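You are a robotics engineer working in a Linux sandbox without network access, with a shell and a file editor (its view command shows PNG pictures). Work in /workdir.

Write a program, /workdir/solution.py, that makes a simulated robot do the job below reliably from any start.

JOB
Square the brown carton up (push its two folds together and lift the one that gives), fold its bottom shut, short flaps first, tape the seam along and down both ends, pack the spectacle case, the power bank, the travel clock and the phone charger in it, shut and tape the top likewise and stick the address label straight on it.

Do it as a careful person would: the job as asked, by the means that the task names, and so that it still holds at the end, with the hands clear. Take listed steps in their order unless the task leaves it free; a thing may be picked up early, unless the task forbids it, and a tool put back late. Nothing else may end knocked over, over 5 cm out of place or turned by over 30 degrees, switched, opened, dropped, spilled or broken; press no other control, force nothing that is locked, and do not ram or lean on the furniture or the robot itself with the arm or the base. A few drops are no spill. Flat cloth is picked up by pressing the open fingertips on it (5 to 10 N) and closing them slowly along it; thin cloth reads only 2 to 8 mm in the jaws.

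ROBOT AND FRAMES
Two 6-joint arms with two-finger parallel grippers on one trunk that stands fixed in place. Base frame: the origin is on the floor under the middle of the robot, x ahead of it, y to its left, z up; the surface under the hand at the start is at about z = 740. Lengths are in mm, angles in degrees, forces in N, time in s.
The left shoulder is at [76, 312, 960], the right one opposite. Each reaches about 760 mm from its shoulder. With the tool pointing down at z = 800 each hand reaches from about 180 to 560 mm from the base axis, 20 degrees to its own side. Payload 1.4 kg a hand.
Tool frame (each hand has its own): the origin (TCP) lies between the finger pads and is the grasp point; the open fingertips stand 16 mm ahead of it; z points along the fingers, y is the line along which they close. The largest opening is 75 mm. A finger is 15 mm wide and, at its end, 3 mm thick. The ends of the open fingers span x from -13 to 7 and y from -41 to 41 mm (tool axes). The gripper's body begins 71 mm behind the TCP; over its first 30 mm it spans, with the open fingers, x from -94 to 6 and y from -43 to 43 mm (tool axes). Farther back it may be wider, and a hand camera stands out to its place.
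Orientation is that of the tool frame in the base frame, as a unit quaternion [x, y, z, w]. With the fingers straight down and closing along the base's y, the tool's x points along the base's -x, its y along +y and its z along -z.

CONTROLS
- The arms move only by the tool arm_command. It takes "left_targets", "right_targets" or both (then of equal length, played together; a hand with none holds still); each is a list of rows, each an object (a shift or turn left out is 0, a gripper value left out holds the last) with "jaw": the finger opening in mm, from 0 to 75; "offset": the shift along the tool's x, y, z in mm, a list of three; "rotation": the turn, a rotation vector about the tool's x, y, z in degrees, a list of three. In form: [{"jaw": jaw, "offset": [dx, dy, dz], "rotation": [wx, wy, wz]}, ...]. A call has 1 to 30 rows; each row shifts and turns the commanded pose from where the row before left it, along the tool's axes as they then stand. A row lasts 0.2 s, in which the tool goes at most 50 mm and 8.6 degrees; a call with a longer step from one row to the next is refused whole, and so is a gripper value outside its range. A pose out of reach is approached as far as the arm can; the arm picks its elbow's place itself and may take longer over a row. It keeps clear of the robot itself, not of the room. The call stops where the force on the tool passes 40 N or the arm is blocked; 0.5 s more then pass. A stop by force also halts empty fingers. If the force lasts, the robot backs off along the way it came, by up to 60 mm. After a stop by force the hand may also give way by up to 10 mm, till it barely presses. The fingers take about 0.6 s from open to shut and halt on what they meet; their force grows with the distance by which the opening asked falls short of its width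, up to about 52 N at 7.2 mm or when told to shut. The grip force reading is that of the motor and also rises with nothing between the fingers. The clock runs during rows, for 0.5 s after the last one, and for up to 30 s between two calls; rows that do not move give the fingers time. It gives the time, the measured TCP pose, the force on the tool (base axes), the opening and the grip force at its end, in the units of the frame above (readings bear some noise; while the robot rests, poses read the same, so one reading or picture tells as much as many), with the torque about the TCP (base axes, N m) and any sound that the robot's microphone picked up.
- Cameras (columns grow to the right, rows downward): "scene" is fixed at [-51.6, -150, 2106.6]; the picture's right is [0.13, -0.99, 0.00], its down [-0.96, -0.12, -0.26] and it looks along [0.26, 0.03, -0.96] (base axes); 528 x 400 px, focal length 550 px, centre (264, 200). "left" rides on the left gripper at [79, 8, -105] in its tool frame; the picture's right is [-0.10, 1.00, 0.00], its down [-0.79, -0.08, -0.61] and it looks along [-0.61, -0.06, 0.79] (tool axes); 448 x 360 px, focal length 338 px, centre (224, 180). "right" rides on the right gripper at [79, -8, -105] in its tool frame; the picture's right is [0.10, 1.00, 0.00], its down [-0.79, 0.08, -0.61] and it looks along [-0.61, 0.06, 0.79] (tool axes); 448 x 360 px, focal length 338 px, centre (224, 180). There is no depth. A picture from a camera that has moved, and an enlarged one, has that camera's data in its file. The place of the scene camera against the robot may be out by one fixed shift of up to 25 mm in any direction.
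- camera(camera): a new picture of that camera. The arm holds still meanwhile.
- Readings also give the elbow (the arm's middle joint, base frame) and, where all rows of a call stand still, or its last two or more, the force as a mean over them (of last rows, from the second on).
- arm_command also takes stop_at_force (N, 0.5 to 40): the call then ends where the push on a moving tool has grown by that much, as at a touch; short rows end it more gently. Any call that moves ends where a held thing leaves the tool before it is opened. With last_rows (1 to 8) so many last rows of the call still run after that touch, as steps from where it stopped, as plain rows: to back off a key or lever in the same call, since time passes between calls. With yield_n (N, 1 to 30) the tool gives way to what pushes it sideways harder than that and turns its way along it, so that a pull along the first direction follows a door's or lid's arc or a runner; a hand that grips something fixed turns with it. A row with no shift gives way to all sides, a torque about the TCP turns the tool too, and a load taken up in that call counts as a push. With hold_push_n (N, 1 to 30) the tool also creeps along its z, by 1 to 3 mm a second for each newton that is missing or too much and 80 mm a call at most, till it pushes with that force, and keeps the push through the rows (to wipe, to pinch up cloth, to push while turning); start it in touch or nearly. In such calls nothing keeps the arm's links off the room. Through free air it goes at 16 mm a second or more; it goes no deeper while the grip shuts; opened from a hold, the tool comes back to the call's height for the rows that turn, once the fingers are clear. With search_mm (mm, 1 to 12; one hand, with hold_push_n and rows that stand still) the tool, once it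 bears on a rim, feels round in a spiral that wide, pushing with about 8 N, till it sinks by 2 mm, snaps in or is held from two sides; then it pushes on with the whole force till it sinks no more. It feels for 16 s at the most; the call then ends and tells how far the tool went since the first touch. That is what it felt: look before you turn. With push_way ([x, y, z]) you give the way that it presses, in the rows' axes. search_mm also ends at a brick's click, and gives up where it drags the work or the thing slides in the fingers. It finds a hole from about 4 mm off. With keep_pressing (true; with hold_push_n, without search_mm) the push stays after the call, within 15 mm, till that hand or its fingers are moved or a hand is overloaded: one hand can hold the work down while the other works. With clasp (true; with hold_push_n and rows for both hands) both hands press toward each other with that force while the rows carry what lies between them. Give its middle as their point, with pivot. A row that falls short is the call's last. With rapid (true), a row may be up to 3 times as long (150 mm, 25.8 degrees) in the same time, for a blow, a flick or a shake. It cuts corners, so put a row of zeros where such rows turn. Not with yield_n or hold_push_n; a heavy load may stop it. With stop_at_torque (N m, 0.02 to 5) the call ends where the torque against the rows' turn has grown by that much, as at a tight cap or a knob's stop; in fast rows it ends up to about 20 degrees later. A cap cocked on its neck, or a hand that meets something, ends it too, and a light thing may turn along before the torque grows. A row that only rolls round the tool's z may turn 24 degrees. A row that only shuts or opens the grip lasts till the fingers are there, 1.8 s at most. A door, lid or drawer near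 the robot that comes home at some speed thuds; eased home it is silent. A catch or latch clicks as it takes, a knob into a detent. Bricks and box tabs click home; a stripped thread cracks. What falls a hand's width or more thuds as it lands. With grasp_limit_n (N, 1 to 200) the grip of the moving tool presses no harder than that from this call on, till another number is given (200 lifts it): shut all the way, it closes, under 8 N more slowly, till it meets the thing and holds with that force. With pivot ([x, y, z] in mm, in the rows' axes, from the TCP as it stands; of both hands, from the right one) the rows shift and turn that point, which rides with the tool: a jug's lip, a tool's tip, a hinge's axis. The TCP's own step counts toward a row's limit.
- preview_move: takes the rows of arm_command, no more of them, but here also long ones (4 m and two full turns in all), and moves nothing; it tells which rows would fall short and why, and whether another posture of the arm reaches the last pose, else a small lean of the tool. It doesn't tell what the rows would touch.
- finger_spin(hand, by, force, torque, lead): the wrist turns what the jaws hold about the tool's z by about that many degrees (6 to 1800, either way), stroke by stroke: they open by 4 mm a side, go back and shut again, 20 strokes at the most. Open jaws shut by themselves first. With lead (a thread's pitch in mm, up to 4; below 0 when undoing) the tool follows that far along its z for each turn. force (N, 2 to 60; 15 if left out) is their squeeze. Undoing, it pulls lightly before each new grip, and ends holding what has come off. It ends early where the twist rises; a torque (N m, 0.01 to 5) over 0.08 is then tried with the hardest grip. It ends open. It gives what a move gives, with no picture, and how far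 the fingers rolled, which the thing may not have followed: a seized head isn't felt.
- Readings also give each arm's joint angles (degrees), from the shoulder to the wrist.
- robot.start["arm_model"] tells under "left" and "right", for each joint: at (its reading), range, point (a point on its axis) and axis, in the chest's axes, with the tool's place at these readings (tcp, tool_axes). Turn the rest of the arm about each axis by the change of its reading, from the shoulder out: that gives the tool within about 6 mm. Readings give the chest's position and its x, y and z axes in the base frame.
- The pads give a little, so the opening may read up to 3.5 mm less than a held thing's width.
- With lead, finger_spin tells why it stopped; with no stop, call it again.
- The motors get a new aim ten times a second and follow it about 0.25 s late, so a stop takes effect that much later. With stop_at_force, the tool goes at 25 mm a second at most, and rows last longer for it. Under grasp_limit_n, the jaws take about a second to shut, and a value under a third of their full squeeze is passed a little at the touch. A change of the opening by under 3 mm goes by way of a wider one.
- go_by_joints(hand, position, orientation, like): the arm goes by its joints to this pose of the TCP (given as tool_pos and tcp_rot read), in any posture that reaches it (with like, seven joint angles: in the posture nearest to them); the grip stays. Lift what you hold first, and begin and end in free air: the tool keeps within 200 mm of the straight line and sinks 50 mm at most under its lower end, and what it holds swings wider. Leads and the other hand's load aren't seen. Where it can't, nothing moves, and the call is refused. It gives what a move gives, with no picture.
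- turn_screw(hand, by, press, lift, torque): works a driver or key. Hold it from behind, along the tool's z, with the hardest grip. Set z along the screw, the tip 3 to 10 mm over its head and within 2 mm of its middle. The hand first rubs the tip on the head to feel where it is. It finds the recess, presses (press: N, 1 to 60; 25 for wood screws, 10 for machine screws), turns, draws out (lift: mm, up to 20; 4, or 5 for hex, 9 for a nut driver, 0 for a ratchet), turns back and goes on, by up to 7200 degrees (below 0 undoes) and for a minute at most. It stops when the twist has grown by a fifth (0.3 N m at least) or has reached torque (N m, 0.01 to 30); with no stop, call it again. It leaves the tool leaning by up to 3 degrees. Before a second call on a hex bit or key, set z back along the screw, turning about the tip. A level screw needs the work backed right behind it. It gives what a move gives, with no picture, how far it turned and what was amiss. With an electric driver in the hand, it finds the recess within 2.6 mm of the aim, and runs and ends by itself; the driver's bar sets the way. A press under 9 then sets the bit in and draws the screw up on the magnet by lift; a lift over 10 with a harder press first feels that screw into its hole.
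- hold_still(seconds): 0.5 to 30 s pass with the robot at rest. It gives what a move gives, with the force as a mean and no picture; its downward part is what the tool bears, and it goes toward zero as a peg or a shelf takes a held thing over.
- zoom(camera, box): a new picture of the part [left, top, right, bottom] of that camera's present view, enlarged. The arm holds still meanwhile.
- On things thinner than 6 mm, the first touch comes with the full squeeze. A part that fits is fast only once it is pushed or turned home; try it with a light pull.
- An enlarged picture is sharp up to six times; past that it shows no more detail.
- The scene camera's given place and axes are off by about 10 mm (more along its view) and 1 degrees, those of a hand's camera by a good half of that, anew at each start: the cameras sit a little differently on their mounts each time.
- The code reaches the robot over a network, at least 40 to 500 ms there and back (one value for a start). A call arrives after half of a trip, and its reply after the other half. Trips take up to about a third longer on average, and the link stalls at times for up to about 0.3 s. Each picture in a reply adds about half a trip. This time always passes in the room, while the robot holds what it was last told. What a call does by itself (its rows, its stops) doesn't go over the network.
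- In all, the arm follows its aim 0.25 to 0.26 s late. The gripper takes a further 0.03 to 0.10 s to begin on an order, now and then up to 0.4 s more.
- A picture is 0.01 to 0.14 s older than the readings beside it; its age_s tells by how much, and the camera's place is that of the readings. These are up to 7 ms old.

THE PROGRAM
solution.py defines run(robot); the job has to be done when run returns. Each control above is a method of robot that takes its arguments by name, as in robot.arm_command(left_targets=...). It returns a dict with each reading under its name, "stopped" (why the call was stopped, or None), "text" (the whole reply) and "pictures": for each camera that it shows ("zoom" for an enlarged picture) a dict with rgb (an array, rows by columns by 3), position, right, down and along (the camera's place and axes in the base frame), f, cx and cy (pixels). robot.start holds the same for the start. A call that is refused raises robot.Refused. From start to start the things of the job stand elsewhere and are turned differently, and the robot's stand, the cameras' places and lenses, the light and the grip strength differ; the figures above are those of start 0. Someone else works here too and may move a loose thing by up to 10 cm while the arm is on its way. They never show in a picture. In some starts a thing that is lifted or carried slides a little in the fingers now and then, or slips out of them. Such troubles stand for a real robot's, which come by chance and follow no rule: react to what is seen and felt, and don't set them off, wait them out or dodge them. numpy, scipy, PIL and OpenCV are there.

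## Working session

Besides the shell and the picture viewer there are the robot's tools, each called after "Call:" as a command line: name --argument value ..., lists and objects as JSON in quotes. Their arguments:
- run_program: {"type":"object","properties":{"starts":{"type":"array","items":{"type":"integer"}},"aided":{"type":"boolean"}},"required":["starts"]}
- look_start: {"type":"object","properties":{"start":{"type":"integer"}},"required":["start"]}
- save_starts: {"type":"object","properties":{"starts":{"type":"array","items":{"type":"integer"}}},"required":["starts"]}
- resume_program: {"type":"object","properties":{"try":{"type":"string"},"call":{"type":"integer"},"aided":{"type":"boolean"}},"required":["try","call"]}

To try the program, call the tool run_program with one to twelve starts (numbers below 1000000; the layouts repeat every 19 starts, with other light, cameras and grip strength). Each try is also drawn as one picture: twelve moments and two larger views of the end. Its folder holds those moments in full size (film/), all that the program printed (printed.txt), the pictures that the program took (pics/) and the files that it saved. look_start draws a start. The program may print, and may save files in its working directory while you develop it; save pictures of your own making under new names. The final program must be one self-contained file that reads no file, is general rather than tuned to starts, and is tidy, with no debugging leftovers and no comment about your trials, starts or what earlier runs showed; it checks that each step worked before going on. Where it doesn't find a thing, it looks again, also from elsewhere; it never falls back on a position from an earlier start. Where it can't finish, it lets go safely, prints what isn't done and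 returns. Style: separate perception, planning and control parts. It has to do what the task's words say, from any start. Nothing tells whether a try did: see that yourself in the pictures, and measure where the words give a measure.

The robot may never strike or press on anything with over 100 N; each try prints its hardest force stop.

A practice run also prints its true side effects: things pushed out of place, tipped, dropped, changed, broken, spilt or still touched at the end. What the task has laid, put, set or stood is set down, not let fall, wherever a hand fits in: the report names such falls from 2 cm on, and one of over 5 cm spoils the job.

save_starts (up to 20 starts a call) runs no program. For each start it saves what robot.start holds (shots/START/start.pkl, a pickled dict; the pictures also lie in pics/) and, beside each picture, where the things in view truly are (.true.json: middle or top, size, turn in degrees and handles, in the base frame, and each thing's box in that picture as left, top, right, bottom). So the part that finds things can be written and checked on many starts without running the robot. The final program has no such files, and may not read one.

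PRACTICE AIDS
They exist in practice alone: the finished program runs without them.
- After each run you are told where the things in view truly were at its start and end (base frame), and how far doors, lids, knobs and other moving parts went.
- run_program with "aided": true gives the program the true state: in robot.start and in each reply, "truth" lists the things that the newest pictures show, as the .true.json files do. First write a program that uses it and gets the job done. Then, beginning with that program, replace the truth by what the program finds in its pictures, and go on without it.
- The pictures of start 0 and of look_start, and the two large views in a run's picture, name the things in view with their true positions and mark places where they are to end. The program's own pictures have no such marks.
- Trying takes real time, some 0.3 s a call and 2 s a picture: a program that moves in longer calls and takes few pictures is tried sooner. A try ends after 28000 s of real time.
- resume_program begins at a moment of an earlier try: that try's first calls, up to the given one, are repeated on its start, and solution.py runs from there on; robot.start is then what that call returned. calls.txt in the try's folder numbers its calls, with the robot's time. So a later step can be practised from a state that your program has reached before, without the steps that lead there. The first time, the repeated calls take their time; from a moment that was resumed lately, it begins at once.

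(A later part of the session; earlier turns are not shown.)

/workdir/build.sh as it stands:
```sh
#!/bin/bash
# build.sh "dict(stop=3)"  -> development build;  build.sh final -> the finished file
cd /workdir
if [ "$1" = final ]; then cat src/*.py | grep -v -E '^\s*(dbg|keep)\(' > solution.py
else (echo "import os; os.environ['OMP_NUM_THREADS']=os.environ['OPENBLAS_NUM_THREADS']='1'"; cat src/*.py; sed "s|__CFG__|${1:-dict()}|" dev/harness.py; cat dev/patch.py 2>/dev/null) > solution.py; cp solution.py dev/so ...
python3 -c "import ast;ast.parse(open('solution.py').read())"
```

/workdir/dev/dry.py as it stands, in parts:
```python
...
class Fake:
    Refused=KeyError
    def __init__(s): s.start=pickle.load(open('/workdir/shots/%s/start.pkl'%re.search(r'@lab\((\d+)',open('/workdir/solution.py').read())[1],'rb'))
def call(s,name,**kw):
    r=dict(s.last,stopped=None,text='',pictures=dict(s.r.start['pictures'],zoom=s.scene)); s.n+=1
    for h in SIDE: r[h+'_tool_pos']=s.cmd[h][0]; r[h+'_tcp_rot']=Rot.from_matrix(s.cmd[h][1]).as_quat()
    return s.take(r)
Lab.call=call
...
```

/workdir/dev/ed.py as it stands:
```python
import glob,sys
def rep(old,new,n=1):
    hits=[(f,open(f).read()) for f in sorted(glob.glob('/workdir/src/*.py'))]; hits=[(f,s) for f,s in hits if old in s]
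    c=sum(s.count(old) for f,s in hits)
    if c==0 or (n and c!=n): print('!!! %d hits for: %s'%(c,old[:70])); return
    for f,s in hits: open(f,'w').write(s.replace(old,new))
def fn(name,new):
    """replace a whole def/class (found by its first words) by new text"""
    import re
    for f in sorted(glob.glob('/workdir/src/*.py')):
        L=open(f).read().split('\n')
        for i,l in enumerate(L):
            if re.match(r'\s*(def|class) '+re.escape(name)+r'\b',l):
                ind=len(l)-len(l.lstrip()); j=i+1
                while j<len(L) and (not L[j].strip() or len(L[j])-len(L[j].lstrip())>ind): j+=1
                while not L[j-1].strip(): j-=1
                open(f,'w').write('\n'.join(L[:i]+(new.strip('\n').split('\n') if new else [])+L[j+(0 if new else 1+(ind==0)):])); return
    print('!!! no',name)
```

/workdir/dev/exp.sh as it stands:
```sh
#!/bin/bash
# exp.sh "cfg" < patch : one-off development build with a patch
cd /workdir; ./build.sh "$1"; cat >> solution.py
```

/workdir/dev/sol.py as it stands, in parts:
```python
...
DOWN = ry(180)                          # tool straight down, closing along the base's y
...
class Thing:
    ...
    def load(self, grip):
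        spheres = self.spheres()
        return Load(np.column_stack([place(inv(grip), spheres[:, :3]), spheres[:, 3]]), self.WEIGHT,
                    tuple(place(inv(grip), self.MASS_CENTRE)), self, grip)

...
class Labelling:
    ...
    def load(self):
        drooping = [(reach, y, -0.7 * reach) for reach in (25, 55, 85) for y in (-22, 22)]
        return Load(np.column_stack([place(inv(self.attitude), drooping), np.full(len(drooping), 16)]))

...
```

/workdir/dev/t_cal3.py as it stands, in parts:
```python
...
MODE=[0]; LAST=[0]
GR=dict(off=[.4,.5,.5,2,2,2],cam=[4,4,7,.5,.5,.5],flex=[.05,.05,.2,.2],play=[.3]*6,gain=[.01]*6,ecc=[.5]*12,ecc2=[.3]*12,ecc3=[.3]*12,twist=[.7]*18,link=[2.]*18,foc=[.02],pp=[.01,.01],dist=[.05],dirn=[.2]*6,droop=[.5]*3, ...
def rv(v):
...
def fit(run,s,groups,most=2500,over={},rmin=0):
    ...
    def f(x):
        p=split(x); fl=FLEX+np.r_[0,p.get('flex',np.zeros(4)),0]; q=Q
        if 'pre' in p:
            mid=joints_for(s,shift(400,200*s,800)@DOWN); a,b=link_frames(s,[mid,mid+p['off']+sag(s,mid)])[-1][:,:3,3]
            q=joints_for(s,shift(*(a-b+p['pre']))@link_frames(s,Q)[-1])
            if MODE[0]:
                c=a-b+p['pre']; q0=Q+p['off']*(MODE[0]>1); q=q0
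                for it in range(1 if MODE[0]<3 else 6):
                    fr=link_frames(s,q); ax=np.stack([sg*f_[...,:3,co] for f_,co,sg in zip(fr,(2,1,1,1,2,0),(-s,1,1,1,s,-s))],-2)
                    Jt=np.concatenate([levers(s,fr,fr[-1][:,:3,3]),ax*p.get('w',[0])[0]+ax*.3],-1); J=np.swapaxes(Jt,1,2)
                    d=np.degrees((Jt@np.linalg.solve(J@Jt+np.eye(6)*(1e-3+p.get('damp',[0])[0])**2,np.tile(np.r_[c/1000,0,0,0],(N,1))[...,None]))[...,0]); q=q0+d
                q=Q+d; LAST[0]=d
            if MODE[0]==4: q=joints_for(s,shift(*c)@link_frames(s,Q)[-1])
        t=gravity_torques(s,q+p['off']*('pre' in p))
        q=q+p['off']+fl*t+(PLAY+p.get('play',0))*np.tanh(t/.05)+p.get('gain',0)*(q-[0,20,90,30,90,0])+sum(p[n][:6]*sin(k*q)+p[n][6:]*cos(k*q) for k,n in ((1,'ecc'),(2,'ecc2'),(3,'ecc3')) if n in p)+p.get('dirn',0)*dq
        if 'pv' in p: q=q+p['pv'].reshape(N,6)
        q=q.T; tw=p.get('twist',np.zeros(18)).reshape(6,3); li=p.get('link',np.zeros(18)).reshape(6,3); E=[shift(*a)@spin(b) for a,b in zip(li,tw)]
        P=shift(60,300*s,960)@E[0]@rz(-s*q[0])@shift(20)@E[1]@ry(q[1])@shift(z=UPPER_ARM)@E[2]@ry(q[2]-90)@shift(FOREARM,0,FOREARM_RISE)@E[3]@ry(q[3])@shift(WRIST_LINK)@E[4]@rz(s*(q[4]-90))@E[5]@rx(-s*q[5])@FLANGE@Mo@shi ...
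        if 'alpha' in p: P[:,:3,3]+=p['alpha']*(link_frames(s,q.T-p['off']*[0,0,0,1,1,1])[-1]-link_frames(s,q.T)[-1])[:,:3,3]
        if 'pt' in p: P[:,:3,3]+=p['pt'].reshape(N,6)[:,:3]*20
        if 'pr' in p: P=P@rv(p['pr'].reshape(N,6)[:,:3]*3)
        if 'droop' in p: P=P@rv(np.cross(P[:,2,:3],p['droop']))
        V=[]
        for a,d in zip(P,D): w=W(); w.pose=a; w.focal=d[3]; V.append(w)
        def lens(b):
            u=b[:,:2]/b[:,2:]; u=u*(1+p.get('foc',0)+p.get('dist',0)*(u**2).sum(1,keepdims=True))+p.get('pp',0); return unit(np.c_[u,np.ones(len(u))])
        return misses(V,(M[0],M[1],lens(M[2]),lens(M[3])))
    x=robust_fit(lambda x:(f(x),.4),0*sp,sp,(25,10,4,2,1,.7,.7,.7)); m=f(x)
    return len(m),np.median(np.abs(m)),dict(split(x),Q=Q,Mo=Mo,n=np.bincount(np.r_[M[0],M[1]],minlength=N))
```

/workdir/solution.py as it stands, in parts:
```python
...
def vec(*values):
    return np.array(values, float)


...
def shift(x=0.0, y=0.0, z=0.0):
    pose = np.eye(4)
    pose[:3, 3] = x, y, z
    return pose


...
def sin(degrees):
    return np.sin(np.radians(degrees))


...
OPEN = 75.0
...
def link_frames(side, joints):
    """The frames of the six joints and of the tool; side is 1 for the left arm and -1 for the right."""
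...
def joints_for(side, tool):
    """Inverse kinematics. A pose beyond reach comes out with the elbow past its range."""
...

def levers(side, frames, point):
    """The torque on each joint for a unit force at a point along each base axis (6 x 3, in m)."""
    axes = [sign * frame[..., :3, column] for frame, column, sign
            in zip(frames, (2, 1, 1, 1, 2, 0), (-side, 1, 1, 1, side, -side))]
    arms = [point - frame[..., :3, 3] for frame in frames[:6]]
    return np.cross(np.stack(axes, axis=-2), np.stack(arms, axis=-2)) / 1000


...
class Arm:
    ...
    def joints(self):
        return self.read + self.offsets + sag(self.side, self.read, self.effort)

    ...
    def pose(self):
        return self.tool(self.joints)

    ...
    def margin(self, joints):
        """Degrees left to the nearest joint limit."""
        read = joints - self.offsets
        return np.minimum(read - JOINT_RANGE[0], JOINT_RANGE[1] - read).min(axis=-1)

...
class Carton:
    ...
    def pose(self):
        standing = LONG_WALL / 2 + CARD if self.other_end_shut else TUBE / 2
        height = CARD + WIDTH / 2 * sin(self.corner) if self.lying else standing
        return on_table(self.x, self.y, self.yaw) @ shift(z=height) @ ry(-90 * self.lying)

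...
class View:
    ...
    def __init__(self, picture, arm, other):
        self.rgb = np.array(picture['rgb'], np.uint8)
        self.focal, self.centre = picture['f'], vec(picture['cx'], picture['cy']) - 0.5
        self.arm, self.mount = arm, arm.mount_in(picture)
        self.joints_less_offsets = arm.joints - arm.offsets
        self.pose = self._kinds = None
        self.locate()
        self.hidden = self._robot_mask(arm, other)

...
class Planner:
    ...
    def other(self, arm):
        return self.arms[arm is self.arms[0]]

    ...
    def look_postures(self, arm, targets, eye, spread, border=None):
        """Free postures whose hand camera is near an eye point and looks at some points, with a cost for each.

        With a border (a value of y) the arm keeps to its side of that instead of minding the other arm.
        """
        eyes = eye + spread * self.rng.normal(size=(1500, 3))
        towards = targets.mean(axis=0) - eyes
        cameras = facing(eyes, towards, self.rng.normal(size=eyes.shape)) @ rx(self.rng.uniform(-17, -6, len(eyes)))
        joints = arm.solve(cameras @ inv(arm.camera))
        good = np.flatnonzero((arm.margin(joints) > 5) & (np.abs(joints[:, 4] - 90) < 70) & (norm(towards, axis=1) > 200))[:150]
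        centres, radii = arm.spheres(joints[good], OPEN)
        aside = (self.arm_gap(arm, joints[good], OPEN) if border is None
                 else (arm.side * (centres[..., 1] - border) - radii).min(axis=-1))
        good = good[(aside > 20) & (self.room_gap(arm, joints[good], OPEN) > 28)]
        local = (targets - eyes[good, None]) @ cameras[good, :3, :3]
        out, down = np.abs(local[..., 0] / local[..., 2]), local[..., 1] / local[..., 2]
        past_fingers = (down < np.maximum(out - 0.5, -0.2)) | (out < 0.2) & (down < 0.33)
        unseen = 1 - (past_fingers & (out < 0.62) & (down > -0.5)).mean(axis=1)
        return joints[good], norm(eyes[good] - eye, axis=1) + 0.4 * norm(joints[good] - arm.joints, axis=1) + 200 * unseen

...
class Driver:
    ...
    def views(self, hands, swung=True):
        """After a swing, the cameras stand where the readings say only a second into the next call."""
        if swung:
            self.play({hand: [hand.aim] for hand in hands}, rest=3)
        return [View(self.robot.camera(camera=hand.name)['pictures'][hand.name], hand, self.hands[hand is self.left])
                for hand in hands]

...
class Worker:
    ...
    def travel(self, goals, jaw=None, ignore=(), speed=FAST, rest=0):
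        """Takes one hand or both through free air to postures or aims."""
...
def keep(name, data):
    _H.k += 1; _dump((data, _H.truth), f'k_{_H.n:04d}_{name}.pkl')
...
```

```bash
cd /workdir && python3 - <<'EOF'
s=open('dev/t_cal3.py').read()
s=s.replace("np.tile(np.r_[c/1000,0,0,0],(N,1))","np.c_[(c+np.cross(np.radians(p.get('om',np.zeros(3))),fr[-1][:,:3,3]-a)*p.get('lever',[0])[0]+fr[-1][:,:3,:3]@p.get('tc',np.zeros(3))-DOWN[:3,:3]@p.get('tc',np.zeros(3)))/1000,np.radians(p.get('om',np.zeros(3))+fr[-1][:,:3,:3]@p.get('tom',np.zeros(3)))]").replace("droop=[.5]*3","droop=[.5]*3,om=[2.]*3,lever=[1.],tc=[15.]*3,tom=[3.]*3")
s=s.replace("Q=Q,Mo=Mo","Q=Q,c=LAST[-1],Mo=Mo").replace("LAST[0]=d","LAST[:]=d,c")
open('dev/t_cal3.py','w').write(s)
EOF
(cat dev/t_cal3.py; cat <<EOF
MODE[0]=1; np.set_printoptions(precision=1)
for run,s in (('102_start8',1),('102_start10',-1),('102_start13',1),('102_start13',-1)):
    for g in ([],['om'],['tc'],['tom'],['play','flex']):
        n,m,p=fit(run,s,['dirn','pre']+g,over=dict(pre=[20]*3),most=1500); print(run,s,g,'%.2f'%m,p['off'],p['c'],p['pre'],*[p[k]*(10 if len(g)>1 else 1) for k in g])
EOF
) | dev/py; python3 -c "
import pickle
for s in (8,10,13):
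    r=pickle.load(open(f'/workdir/shots/{s}/start.pkl','rb')); print(r['left_tool_pos'],r['right_tool_pos'])"
```

```text
102_start8 1 [] 0.82 [-0.  -0.6 -0.6 -6.5 -0.2  1.2] [ 9.1 -4.9  1. ] [ 35.9 -13.2  -3.1]
102_start8 1 ['om'] 0.87 [-0.   0.5 -0.2 -7.1 -0.7  1.7] [ 9.7 -4.2 -1.9] [ 33.7 -13.9 -14.1] [-0.3  0.4 -0.6]
102_start8 1 ['tc'] 0.83 [-0.  -0.5 -0.6 -6.2 -0.2  1. ] [13.6 -9.5 -0.9] [ 39.5 -17.7  -5. ] [ 0.7 -5.1 -5.3]
102_start8 1 ['tom'] 0.81 [ 0.  -0.5 -0.6 -6.4 -0.3  1.3] [ 9.9 -1.5 -2.5] [ 36.4 -10.4  -6.8] [-0.2  0.1  0.1]
102_start8 1 ['play', 'flex'] 0.83 [-0.   0.8 -0.1 -7.2  1.1  1.5] [  6.7 -14.5  26.8] [ 30.8 -18.4  12. ] [ 0.   0.1 -1.9 -1.3  1.4  0. ] [-0.5 -0.6 -0.6  0.7]
102_start10 -1 [] 0.45 [ 0.  -0.2  0.6  3.8  1.  -3.6] [11.2  3.4 -0.2] [-10.8  -8.1  -2.6]
102_start10 -1 ['om'] 0.43 [ 0.  -0.1  0.5  3.8  1.  -3.4] [10.5  5.7 -5.8] [-11.5  -5.7  -8.5] [0.  0.  0.1]
102_start10 -1 ['tc'] 0.45 [ 0.  -0.2  0.5  3.9  1.  -3.6] [12.6  3.7 -0. ] [-9.4 -7.8 -2.4] [-1.8 -0.1  0.8]
102_start10 -1 ['tom'] 0.45 [ 0.  -0.2  0.6  3.8  1.  -1.8] [10.8  3.6 -0.2] [-11.2  -6.4  -2.7] [ 0.  -0.  -0.6]
102_start10 -1 ['play', 'flex'] 0.40 [ 0.  -0.1  0.3  4.1  1.  -3.6] [11.   4.7 -1.9] [-10.8  -6.7  -4.1] [ 0.  -2.1  1.4 -1.2 -0.6  0. ] [ 0.1  0.2 -0.5  2. ]
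102_start13 1 [] 0.42 [ 0.  -0.   0.1 -4.2  1.7  1.6] [-12.9  11.5   2.4] [ 0.5 11.7 -6.5]
102_start13 1 ['om'] 0.51 [ 0.   0.4  0.4 -4.8  2.   1.7] [5.4 3.9 4.7] [18.2  4.9 -8.2] [-0.1  0.3 -0.2]
102_start13 1 ['tc'] 0.58 [ 0.   0.1 -0.  -4.1  1.7  1.6] [-7.1  8.3 -6.3] [  6.2   8.6 -15.3] [6.7 0.7 0.5]
102_start13 1 ['tom'] 0.46 [ 0.  -0.   0.  -4.1  1.8 -0.5] [-9.7  8.   3.2] [ 3.4 10.2 -5.5] [ 0.1 -0.  -0.7]
102_start13 1 ['play', 'flex'] 0.40 [ 0.   0.1 -0.1 -3.9  1.7  1.6] [-13.4   7.1   4.4] [-0.7  7.4 -4.4] [ 0.   0.8 -0.  -0.5 -0.3  0. ] [-0.1  0.2 -1.4  2.1]
102_start13 -1 [] 0.49 [ 0.   0.1 -0.2 -3.3  1.2 -1.6] [ 8.3 -1.4 -2.6] [ 19.2  -3.2 -10.5]
102_start13 -1 ['om'] 0.41 [ 0.   0.3 -0.2 -3.4  1.3 -1.6] [  8.4  -0.4 -12.4] [ 19.5  -2.5 -21.6] [0.  0.1 0.1]
102_start13 -1 ['tc'] 0.47 [ 0.   0.1 -0.3 -3.2  1.1 -1.6] [ 8.9 -3.1 -7.4] [ 20.   -4.7 -15. ] [ 1.8 -1.7 -2.7]
102_start13 -1 ['tom'] 0.48 [ 0.   0.1 -0.3 -3.2  1.2 -1.2] [ 8.2 -1.8 -5.6] [ 19.3  -3.2 -13.3] [-0.1 -0.  -0.1]
102_start13 -1 ['play', 'flex'] 0.44 [ 0.   0.2 -0.  -3.2  1.1 -1.7] [ 8.8 -2.2 -5.9] [ 17.6  -4.4 -15.3] [ 0.   0.6  0.2 -0.9  0.7  0. ] [-0.2 -0.4 -0.8 -0. ]
[270.8, 458.4, 1005.6] [314.1, -117.4, 955.4]
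[272.4, 31.1, 956.3] [361.0, -307.3, 955.5]
[286.6, 426.1, 982.6] [340.2, -197.9, 975.8]
```

```bash
cd /workdir && sed -n 1,100p src/50_planning.py
```

```text
# ======================================================================================================
# PLANNING
# ======================================================================================================

def sphere_gaps(centres, radii, other_centres, other_radii):
    """The smallest gap between two sets of spheres, for each posture."""
    squares = ((centres ** 2).sum(axis=-1)[..., :, None] + (other_centres ** 2).sum(axis=-1)[..., None, :]
               - 2 * centres @ np.swapaxes(other_centres, -1, -2))
    return (np.sqrt(np.maximum(squares, 0)) - radii[:, None] - other_radii).min(axis=(-1, -2))


class Planner:
    """Knows what stands in the room, rates postures and finds ways between them."""

    FINGERTIPS = 4      # the first spheres of a hand

    def __init__(self, arms, rng):
        self.arms, self.rng = arms, rng
        self.obstacles = {'robot': ROBOT_BODY, 'table': [Box(shift(600, 0, TABLE - 100), vec(600, 1500, 100))],
                          'unseen sides': [Box(shift(0, y, 1000), vec(1500, 200, 900)) for y in (760, -1050)]}

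    def other(self, arm):
        return self.arms[arm is self.arms[0]]

    def room_gap(self, arm, joints, jaw=None, ignore=(), touching=()):
        """Gap to the obstacles and to the arm itself. The fingertips and the load may meet those `touching`."""
        centres, radii = arm.spheres(joints, jaw)
        upper = len(radii) - len(UPPER_ARM_SPHERES)
        hand = upper - len(FOREARM_SPHERES) - len(WRIST_SPHERES)
        gap = sphere_gaps(centres[..., :hand, :], radii[:hand], centres[..., upper:, :], radii[upper:]) - 10
        moving = np.arange(upper + 4)
        passive = np.r_[self.FINGERTIPS:hand - len(arm.load.spheres), hand:upper + 4]
        for name, boxes in self.obstacles.items():
            if name not in ignore:
                which = passive if name in touching else moving
                for box in boxes:
                    gap = np.minimum(gap, (box.distance(centres[..., which, :]) - radii[which]).min(axis=-1))
        return gap

    def arm_gap(self, arm, joints, jaw=None, other_joints=None, other_jaw=None):
        other = self.other(arm)
        theirs = other.spheres(other.joints if other_joints is None else other_joints, other_jaw)
        return sphere_gaps(*arm.spheres(joints, jaw), *theirs) - 4

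    def gap(self, arm, joints, jaw=None, ignore=()):
        return np.minimum(self.room_gap(arm, joints, jaw, ignore), self.arm_gap(arm, joints, jaw))

    def guard_gap(self, commands, jaws):
        """The gap that the robot's own guard sees round the commanded arms, to its body and to one another."""
        spheres = [arm.spheres(own, jaws.get(arm), as_read=True) for arm, own in commands.items()]
        gaps = [(box.distance(centres[..., :-3, :]) - radii[:-3]).min() - 6 * (box is DECK)
                for centres, radii in spheres[:len(jaws)] for box in ROBOT_BODY]
        return min(gaps + [sphere_gaps(*one, *other).min() for one, other in combinations(spheres, 2)])

    def strain(self, paths, ignore=(), touching=(), alone=False):
        """A cost for following aims, given for one arm or for both: 0 with room to spare all round."""
        cost, joints, commands, jaws = 0.0, {}, {}, {}
        for arm, aims in paths.items():
            joints[arm] = arm.solve(np.array([aim.pose for aim in aims]))
            jaws[arm] = max(arm.width if aim.jaw is None else aim.jaw for aim in aims)
            effort = arm.effort_for(joints[arm], [aim.force for aim in aims], aims[0].at)
            commands[arm] = arm.commands_for(joints[arm], effort)
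            margin = min(arm.margin(joints[arm]).min(), arm.margin(commands[arm] + arm.offsets).min() + 2)
            gap = self.room_gap(arm, joints[arm], jaws[arm], ignore, touching).min()
            cost += max(8 - margin, 0) ** 2 / 8 + 10 * max(3 - margin, 0) + shortfall(gap, 12)
        if not alone:
            arm = next(iter(paths))
            other = self.other(arm)
            commands.setdefault(other, other.command)
            cost += shortfall(self.arm_gap(arm, joints[arm], jaws[arm], joints.get(other), jaws.get(other)).min(), 16)
        gap = self.guard_gap(commands, jaws)
        return cost + shortfall(gap, 16) + 3 * max(8 - gap, 0)

    def best(self, paths_for, settings, penalty=None, **allowances):
        """Chooses the settings of a movement, each given as name: (usual value, spread), for the least strain."""
        usual, spread = np.array(list(settings.values()), float).T

        def chosen(away):
            return dict(zip(settings, usual + away * spread))

        def cost(away):
            return ((away ** 2 + away ** 4).sum() + (penalty(**chosen(away)) if penalty else 0)
                    + self.strain(paths_for(**chosen(away)), **allowances))

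        def search():
            away, least = descend(cost, 0 * usual, 1, 20 * len(usual) + 20, self.rng, enough=0.3)
            return away if least < 0.5 else minimize(cost, away, method='BFGS', options=dict(maxiter=14, eps=0.01)).x

        away = search()
        if cost(away) > 8:
            away = min(away, search(), search(), key=cost)
        return chosen(away), cost(away)

    def look_postures(self, arm, targets, eye, spread, border=None):
        """Free postures whose hand camera is near an eye point and looks at some points, with a cost for each.

        With a border (a value of y) the arm keeps to its side of that instead of minding the other arm.
        """
        eyes = eye + spread * self.rng.normal(size=(1500, 3))
        towards = targets.mean(axis=0) - eyes
```

```bash
cd /workdir && python3 - <<'EOF'
import sys; sys.path.insert(0,'dev')
from ed import *
rep("""        good = np.flatnonzero((arm.margin(joints) > 5) & (np.abs(joints[:, 4] - 90) < 70) & (norm(towards, axis=1) > 200))[:150]
""","""        good = np.flatnonzero((arm.margin(joints) > 5) & reads_well(joints) & (norm(towards, axis=1) > 200))[:150]
""")
rep('''def levers(side, frames, point):''','''def reads_well(joints):
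    """Whether postures keep away from those in which two joints act alike; there the readings go astray."""
    wrist = link_frames(1, joints)[4][..., :2, 3]
    return (norm(wrist - (60, 300), axis=-1) * sin(joints[..., 4]) > 110) & (np.abs(joints[..., 4] - 90) < 65)


def levers(side, frames, point):''')
EOF
dev/exp.sh "dict(stop=1,tries=1)" <<'EOF'
def patch(job):
    cal = job.calibrate
    def calibrate():
        global reads_well
        cal(); views = list(job.views); well = reads_well; P = job.planner
        for h in job.hands:
            job.travel({P.other(h): joints_for(-h.side, shift(250, -400 * h.side, 1000) @ DOWN)}, OPEN)
            for lo, hi in ((24, 33), (33, 42), (42, 55)):
                reads_well = lambda q: well(q) & (q[..., 2] > lo) & (q[..., 2] < hi)
                pool = np.vstack([P.look_postures(h, job.leaflet.pose[None, :3, 3], vec(350, 0 if h.side > 0 else -600, 1050), 130)[0] for _ in range(10)])
                for q in pool[:3]:
                    job.travel({h: q}, OPEN); views += job.driver.views([h])
        keep('views', views)
    job.calibrate = calibrate
EOF
python3 - <<'EOF'
s=open('/workdir/solution.py').read()
s=s.replace("        self.pose = self._kinds = None\n","        self.pose = self._kinds = None; self.read, self.effort, self.command = arm.read.copy(), arm.effort.copy(), arm.command.copy()\n")
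open('/workdir/solution.py','w').write(s)
EOF
```

```text
(no output)
```

Call:
run_program --starts '[8,10,13]' --aided true

```text
start 8: the program ran to its end; ended at 130 s after 81 calls; force stops 0; side effects: none; picture: runs/104_start8/film.png
truly, at the start (base frame, mm): spectacle case middle [257.0, 113.0, 757.0], turned -76.0 degrees; brown carton inside top [295.0, -145.0, 818.0], turned -90.0 degrees; power bank middle [233.0, 20.0, 751.0], turned 99.0 degrees; travel clock middle [477.0, 247.0, 753.0], turned -108.0 degrees; phone charger middle [394.0, 265.0, 754.0], turned -91.0 degrees; address label middle [510.0, 120.0, 815.0], turned -90.0 degrees; brown carton left wall middle [340.0, -110.0, 748.0], turned to 2.0 degrees (shut 90.0, open 0.0); brown carton left bottom flap middle [255.0, -110.0, 748.0], turned to 0.0 degrees (shut 90.0, open 0.0); brown carton front bottom flap middle [251.0, -145.0, 742.0], turned to 0.0 degrees (shut 90.0, open 0.0); brown carton left top flap middle [425.0, -110.0, 748.0], turned to 0.0 degrees (shut 90.0, open 0.0); brown carton front top flap middle [429.0, -145.0, 742.0], turned to 0.0 degrees (shut 90.0, open 0.0); brown carton back wall middle [340.0, -295.0, 751.0], turned to 178.0 degrees (shut 90.0, open 0.0); brown carton back bottom flap middle [251.0, -295.0, 751.0], turned to 0.0 degrees (shut 90.0, open 0.0); carton leaflet middle [569.0, -210.0, 883.0], turned -90.0 degrees; brown carton back top flap middle [429.0, -295.0, 751.0], turned to 0.0 degrees (shut 90.0, open 0.0); brown carton right wall middle [340.0, -330.0, 744.0], turned to 2.0 degrees (shut 90.0, open 0.0)
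truly, at the end (base frame, mm): spectacle case middle [257.0, 113.0, 757.0], turned -76.0 degrees; brown carton inside top [295.0, -145.0, 818.0], turned -90.0 degrees; power bank middle [233.0, 20.0, 751.0], turned 99.0 degrees; travel clock middle [477.0, 247.0, 753.0], turned -108.0 degrees; phone charger middle [394.0, 265.0, 754.0], turned -91.0 degrees; address label middle [510.0, 120.0, 815.0], turned -90.0 degrees; carton leaflet middle [569.0, -210.0, 883.0], turned -90.0 degrees; brown carton back top flap middle [429.0, -295.0, 751.0], turned to 0.0 degrees (shut 90.0, open 0.0); brown carton front top flap middle [429.0, -145.0, 742.0], turned to 0.0 degrees (shut 90.0, open 0.0); brown carton left top flap middle [425.0, -110.0, 748.0], turned to 0.0 degrees (shut 90.0, open 0.0); brown carton back wall middle [340.0, -295.0, 751.0], turned to 178.0 degrees (shut 90.0, open 0.0); brown carton right wall middle [340.0, -330.0, 744.0], turned to 2.0 degrees (shut 90.0, open 0.0); brown carton left wall middle [340.0, -110.0, 748.0], turned to 2.0 degrees (shut 90.0, open 0.0); brown carton back bottom flap middle [251.0, -295.0, 751.0], turned to 0.0 degrees (shut 90.0, open 0.0); brown carton front bottom flap middle [251.0, -145.0, 742.0], turned to 0.0 degrees (shut 90.0, open 0.0); brown carton left bottom flap middle [255.0, -110.0, 748.0], turned to 0.0 degrees (shut 90.0, open 0.0)
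truly, parts that move: brown carton left wall turns from 90 (shut) to 0 (open) degrees: 2 at the start, 2 to 2 on the way, 2 at the end; brown carton left bottom flap turns from 90 (shut) to 0 (open) degrees: 0 at the start, 0 to 0 on the way, 0 at the end; brown carton front bottom flap turns from 90 (shut) to 0 (open) degrees: 0 at the start, 0 to 0 on the way, 0 at the end; brown carton left top flap turns from 90 (shut) to 0 (open) degrees: 0 at the start, 0 to 0 on the way, 0 at the end; brown carton front top flap turns from 90 (shut) to 0 (open) degrees: 0 at the start, 0 to 0 on the way, 0 at the end; brown carton back wall turns from 90 (shut) to 0 (open) degrees: 178 at the start, 178 to 178 on the way, 178 at the end; brown carton back bottom flap turns from 90 (shut) to 0 (open) degrees: 0 at the start, 0 to 0 on the way, 0 at the end; brown carton back top flap turns from 90 (shut) to 0 (open) degrees: 0 at the start, 0 to 0 on the way, 0 at the end
1@81 real 92 cpu 3

start 10: the program ran to its end; ended at 130 s after 79 calls; force stops 0; side effects: none; picture: runs/104_start10/film.png
truly, at the start (base frame, mm): brown carton middle [300.0, -230.0, 742.0], turned -88.0 degrees; spectacle case middle [283.0, 146.0, 757.0], turned 116.0 degrees; brown carton inside top [255.0, -232.0, 818.0], turned -88.0 degrees; power bank middle [271.0, -17.0, 751.0], turned -13.0 degrees; travel clock middle [429.0, -52.0, 753.0], turned -176.0 degrees; phone charger middle [440.0, 164.0, 754.0], turned -82.0 degrees; address label middle [521.0, 60.0, 815.0], turned -94.0 degrees; brown carton back top flap middle [394.0, -377.0, 751.0], turned to 0.0 degrees (shut 90.0, open 0.0); brown carton back wall middle [306.0, -380.0, 751.0], turned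 to 178.0 degrees (shut 90.0, open 0.0); carton leaflet middle [564.0, -310.0, 883.0], turned -91.0 degrees; brown carton front top flap middle [388.0, -227.0, 742.0], turned to 0.0 degrees (shut 90.0, open 0.0); brown carton left top flap middle [383.0, -192.0, 748.0], turned to 0.0 degrees (shut 90.0, open 0.0); brown carton left wall middle [298.0, -195.0, 748.0], turned to 2.0 degrees (shut 90.0, open 0.0); brown carton back bottom flap middle [217.0, -384.0, 751.0], turned to 0.0 degrees (shut 90.0, open 0.0); brown carton front bottom flap middle [211.0, -234.0, 742.0], turned to 0.0 degrees (shut 90.0, open 0.0); brown carton left bottom flap middle [213.0, -199.0, 748.0], turned to 0.0 degrees (shut 90.0, open 0.0)
truly, at the end (base frame, mm): spectacle case middle [283.0, 146.0, 757.0], turned 116.0 degrees; brown carton inside top [255.0, -232.0, 818.0], turned -88.0 degrees; travel clock middle [429.0, -52.0, 753.0], turned -176.0 degrees; address label middle [521.0, 60.0, 815.0], turned -94.0 degrees; brown carton back wall middle [306.0, -380.0, 751.0], turned to 178.0 degrees (shut 90.0, open 0.0); brown carton back bottom flap middle [217.0, -384.0, 751.0], turned to 0.0 degrees (shut 90.0, open 0.0); brown carton back top flap middle [394.0, -377.0, 751.0], turned to 0.0 degrees (shut 90.0, open 0.0); brown carton front bottom flap middle [211.0, -234.0, 742.0], turned to 0.0 degrees (shut 90.0, open 0.0); brown carton left wall middle [298.0, -195.0, 748.0], turned to 2.0 degrees (shut 90.0, open 0.0); brown carton left bottom flap middle [213.0, -199.0, 748.0], turned to 0.0 degrees (shut 90.0, open 0.0); brown carton front top flap middle [388.0, -227.0, 742.0], turned to 0.0 degrees (shut 90.0, open 0.0); carton leaflet middle [564.0, -310.0,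 883.0], turned -91.0 degrees; brown carton left top flap middle [383.0, -192.0, 748.0], turned to 0.0 degrees (shut 90.0, open 0.0); red tape gun middle [446.0, -667.0, 769.0], turned -13.0 degrees
truly, parts that move: brown carton back top flap turns from 90 (shut) to 0 (open) degrees: 0 at the start, 0 to 0 on the way, 0 at the end; brown carton back wall turns from 90 (shut) to 0 (open) degrees: 178 at the start, 178 to 178 on the way, 178 at the end; brown carton front top flap turns from 90 (shut) to 0 (open) degrees: 0 at the start, 0 to 0 on the way, 0 at the end; brown carton left top flap turns from 90 (shut) to 0 (open) degrees: 0 at the start, 0 to 0 on the way, 0 at the end; brown carton left wall turns from 90 (shut) to 0 (open) degrees: 2 at the start, 2 to 2 on the way, 2 at the end; brown carton back bottom flap turns from 90 (shut) to 0 (open) degrees: 0 at the start, 0 to 0 on the way, 0 at the end; brown carton front bottom flap turns from 90 (shut) to 0 (open) degrees: 0 at the start, 0 to 0 on the way, 0 at the end; brown carton left bottom flap turns from 90 (shut) to 0 (open) degrees: 0 at the start, 0 to 0 on the way, 0 at the end
1@79 real 92 cpu 4

start 13: the program ran to its end; ended at 179 s after 96 calls; force stops 0; side effects: none; picture: runs/104_start13/film.png
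truly, at the start (base frame, mm): brown carton middle [465.0, -214.0, 742.0], turned -90.0 degrees; spectacle case middle [377.0, 145.0, 757.0], turned -88.0 degrees; brown carton inside top [420.0, -214.0, 818.0], turned -90.0 degrees; power bank middle [359.0, -1.0, 751.0], turned -166.0 degrees; travel clock middle [492.0, 5.0, 753.0], turned 170.0 degrees; phone charger middle [503.0, 162.0, 754.0], turned -113.0 degrees; address label middle [608.0, 130.0, 815.0], turned -71.0 degrees; brown carton left bottom flap middle [379.0, -179.0, 748.0], turned to 0.0 degrees (shut 90.0, open 0.0); brown carton front bottom flap middle [376.0, -215.0, 742.0], turned to 0.0 degrees (shut 90.0, open 0.0); brown carton left wall middle [464.0, -179.0, 748.0], turned to 2.0 degrees (shut 90.0, open 0.0); brown carton back bottom flap middle [377.0, -364.0, 751.0], turned to 0.0 degrees (shut 90.0, open 0.0); brown carton back wall middle [466.0, -364.0, 751.0], turned to 178.0 degrees (shut 90.0, open 0.0); brown carton left top flap middle [549.0, -178.0, 748.0], turned to 0.0 degrees (shut 90.0, open 0.0); brown carton front top flap middle [553.0, -213.0, 742.0], turned to 0.0 degrees (shut 90.0, open 0.0); brown carton back top flap middle [554.0, -363.0, 751.0], turned to 0.0 degrees (shut 90.0, open 0.0); carton leaflet middle [668.0, -260.0, 883.0], turned -90.0 degrees
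truly, at the end (base frame, mm): spectacle case middle [377.0, 145.0, 757.0], turned -88.0 degrees; brown carton inside top [420.0, -214.0, 818.0], turned -90.0 degrees; power bank middle [359.0, -1.0, 751.0], turned -166.0 degrees; travel clock middle [492.0, 5.0, 753.0], turned 170.0 degrees; phone charger middle [503.0, 162.0, 754.0], turned -113.0 degrees; address label middle [608.0, 130.0, 815.0], turned -71.0 degrees; brown carton back top flap middle [554.0, -363.0, 751.0], turned to 0.0 degrees (shut 90.0, open 0.0); carton leaflet middle [668.0, -260.0, 883.0], turned -90.0 degrees; red tape gun middle [558.0, -576.0, 769.0], turned 8.0 degrees; brown carton back wall middle [466.0, -364.0, 751.0], turned to 178.0 degrees (shut 90.0, open 0.0); brown carton back bottom flap middle [377.0, -364.0, 751.0], turned to 0.0 degrees (shut 90.0, open 0.0); brown carton front top flap middle [553.0, -213.0, 742.0], turned to 0.0 degrees (shut 90.0, open 0.0); brown carton left top flap middle [549.0, -178.0, 748.0], turned to 0.0 degrees (shut 90.0, open 0.0); brown carton left wall middle [464.0, -179.0, 748.0], turned to 2.0 degrees (shut 90.0, open 0.0); brown carton front bottom flap middle [376.0, -215.0, 742.0], turned to 0.0 degrees (shut 90.0, open 0.0); brown carton left bottom flap middle [379.0, -179.0, 748.0], turned to 0.0 degrees (shut 90.0, open 0.0)
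truly, parts that move: brown carton left bottom flap turns from 90 (shut) to 0 (open) degrees: 0 at the start, 0 to 0 on the way, 0 at the end; brown carton front bottom flap turns from 90 (shut) to 0 (open) degrees: 0 at the start, 0 to 0 on the way, 0 at the end; brown carton left wall turns from 90 (shut) to 0 (open) degrees: 2 at the start, 2 to 2 on the way, 2 at the end; brown carton back bottom flap turns from 90 (shut) to 0 (open) degrees: 0 at the start, 0 to 0 on the way, 0 at the end; brown carton back wall turns from 90 (shut) to 0 (open) degrees: 178 at the start, 178 to 178 on the way, 178 at the end; brown carton left top flap turns from 90 (shut) to 0 (open) degrees: 0 at the start, 0 to 0 on the way, 0 at the end; brown carton front top flap turns from 90 (shut) to 0 (open) degrees: 0 at the start, 0 to 0 on the way, 0 at the end; brown carton back top flap turns from 90 (shut) to 0 (open) degrees: 0 at the start, 0 to 0 on the way, 0 at the end
1@96 real 119 cpu 4
```

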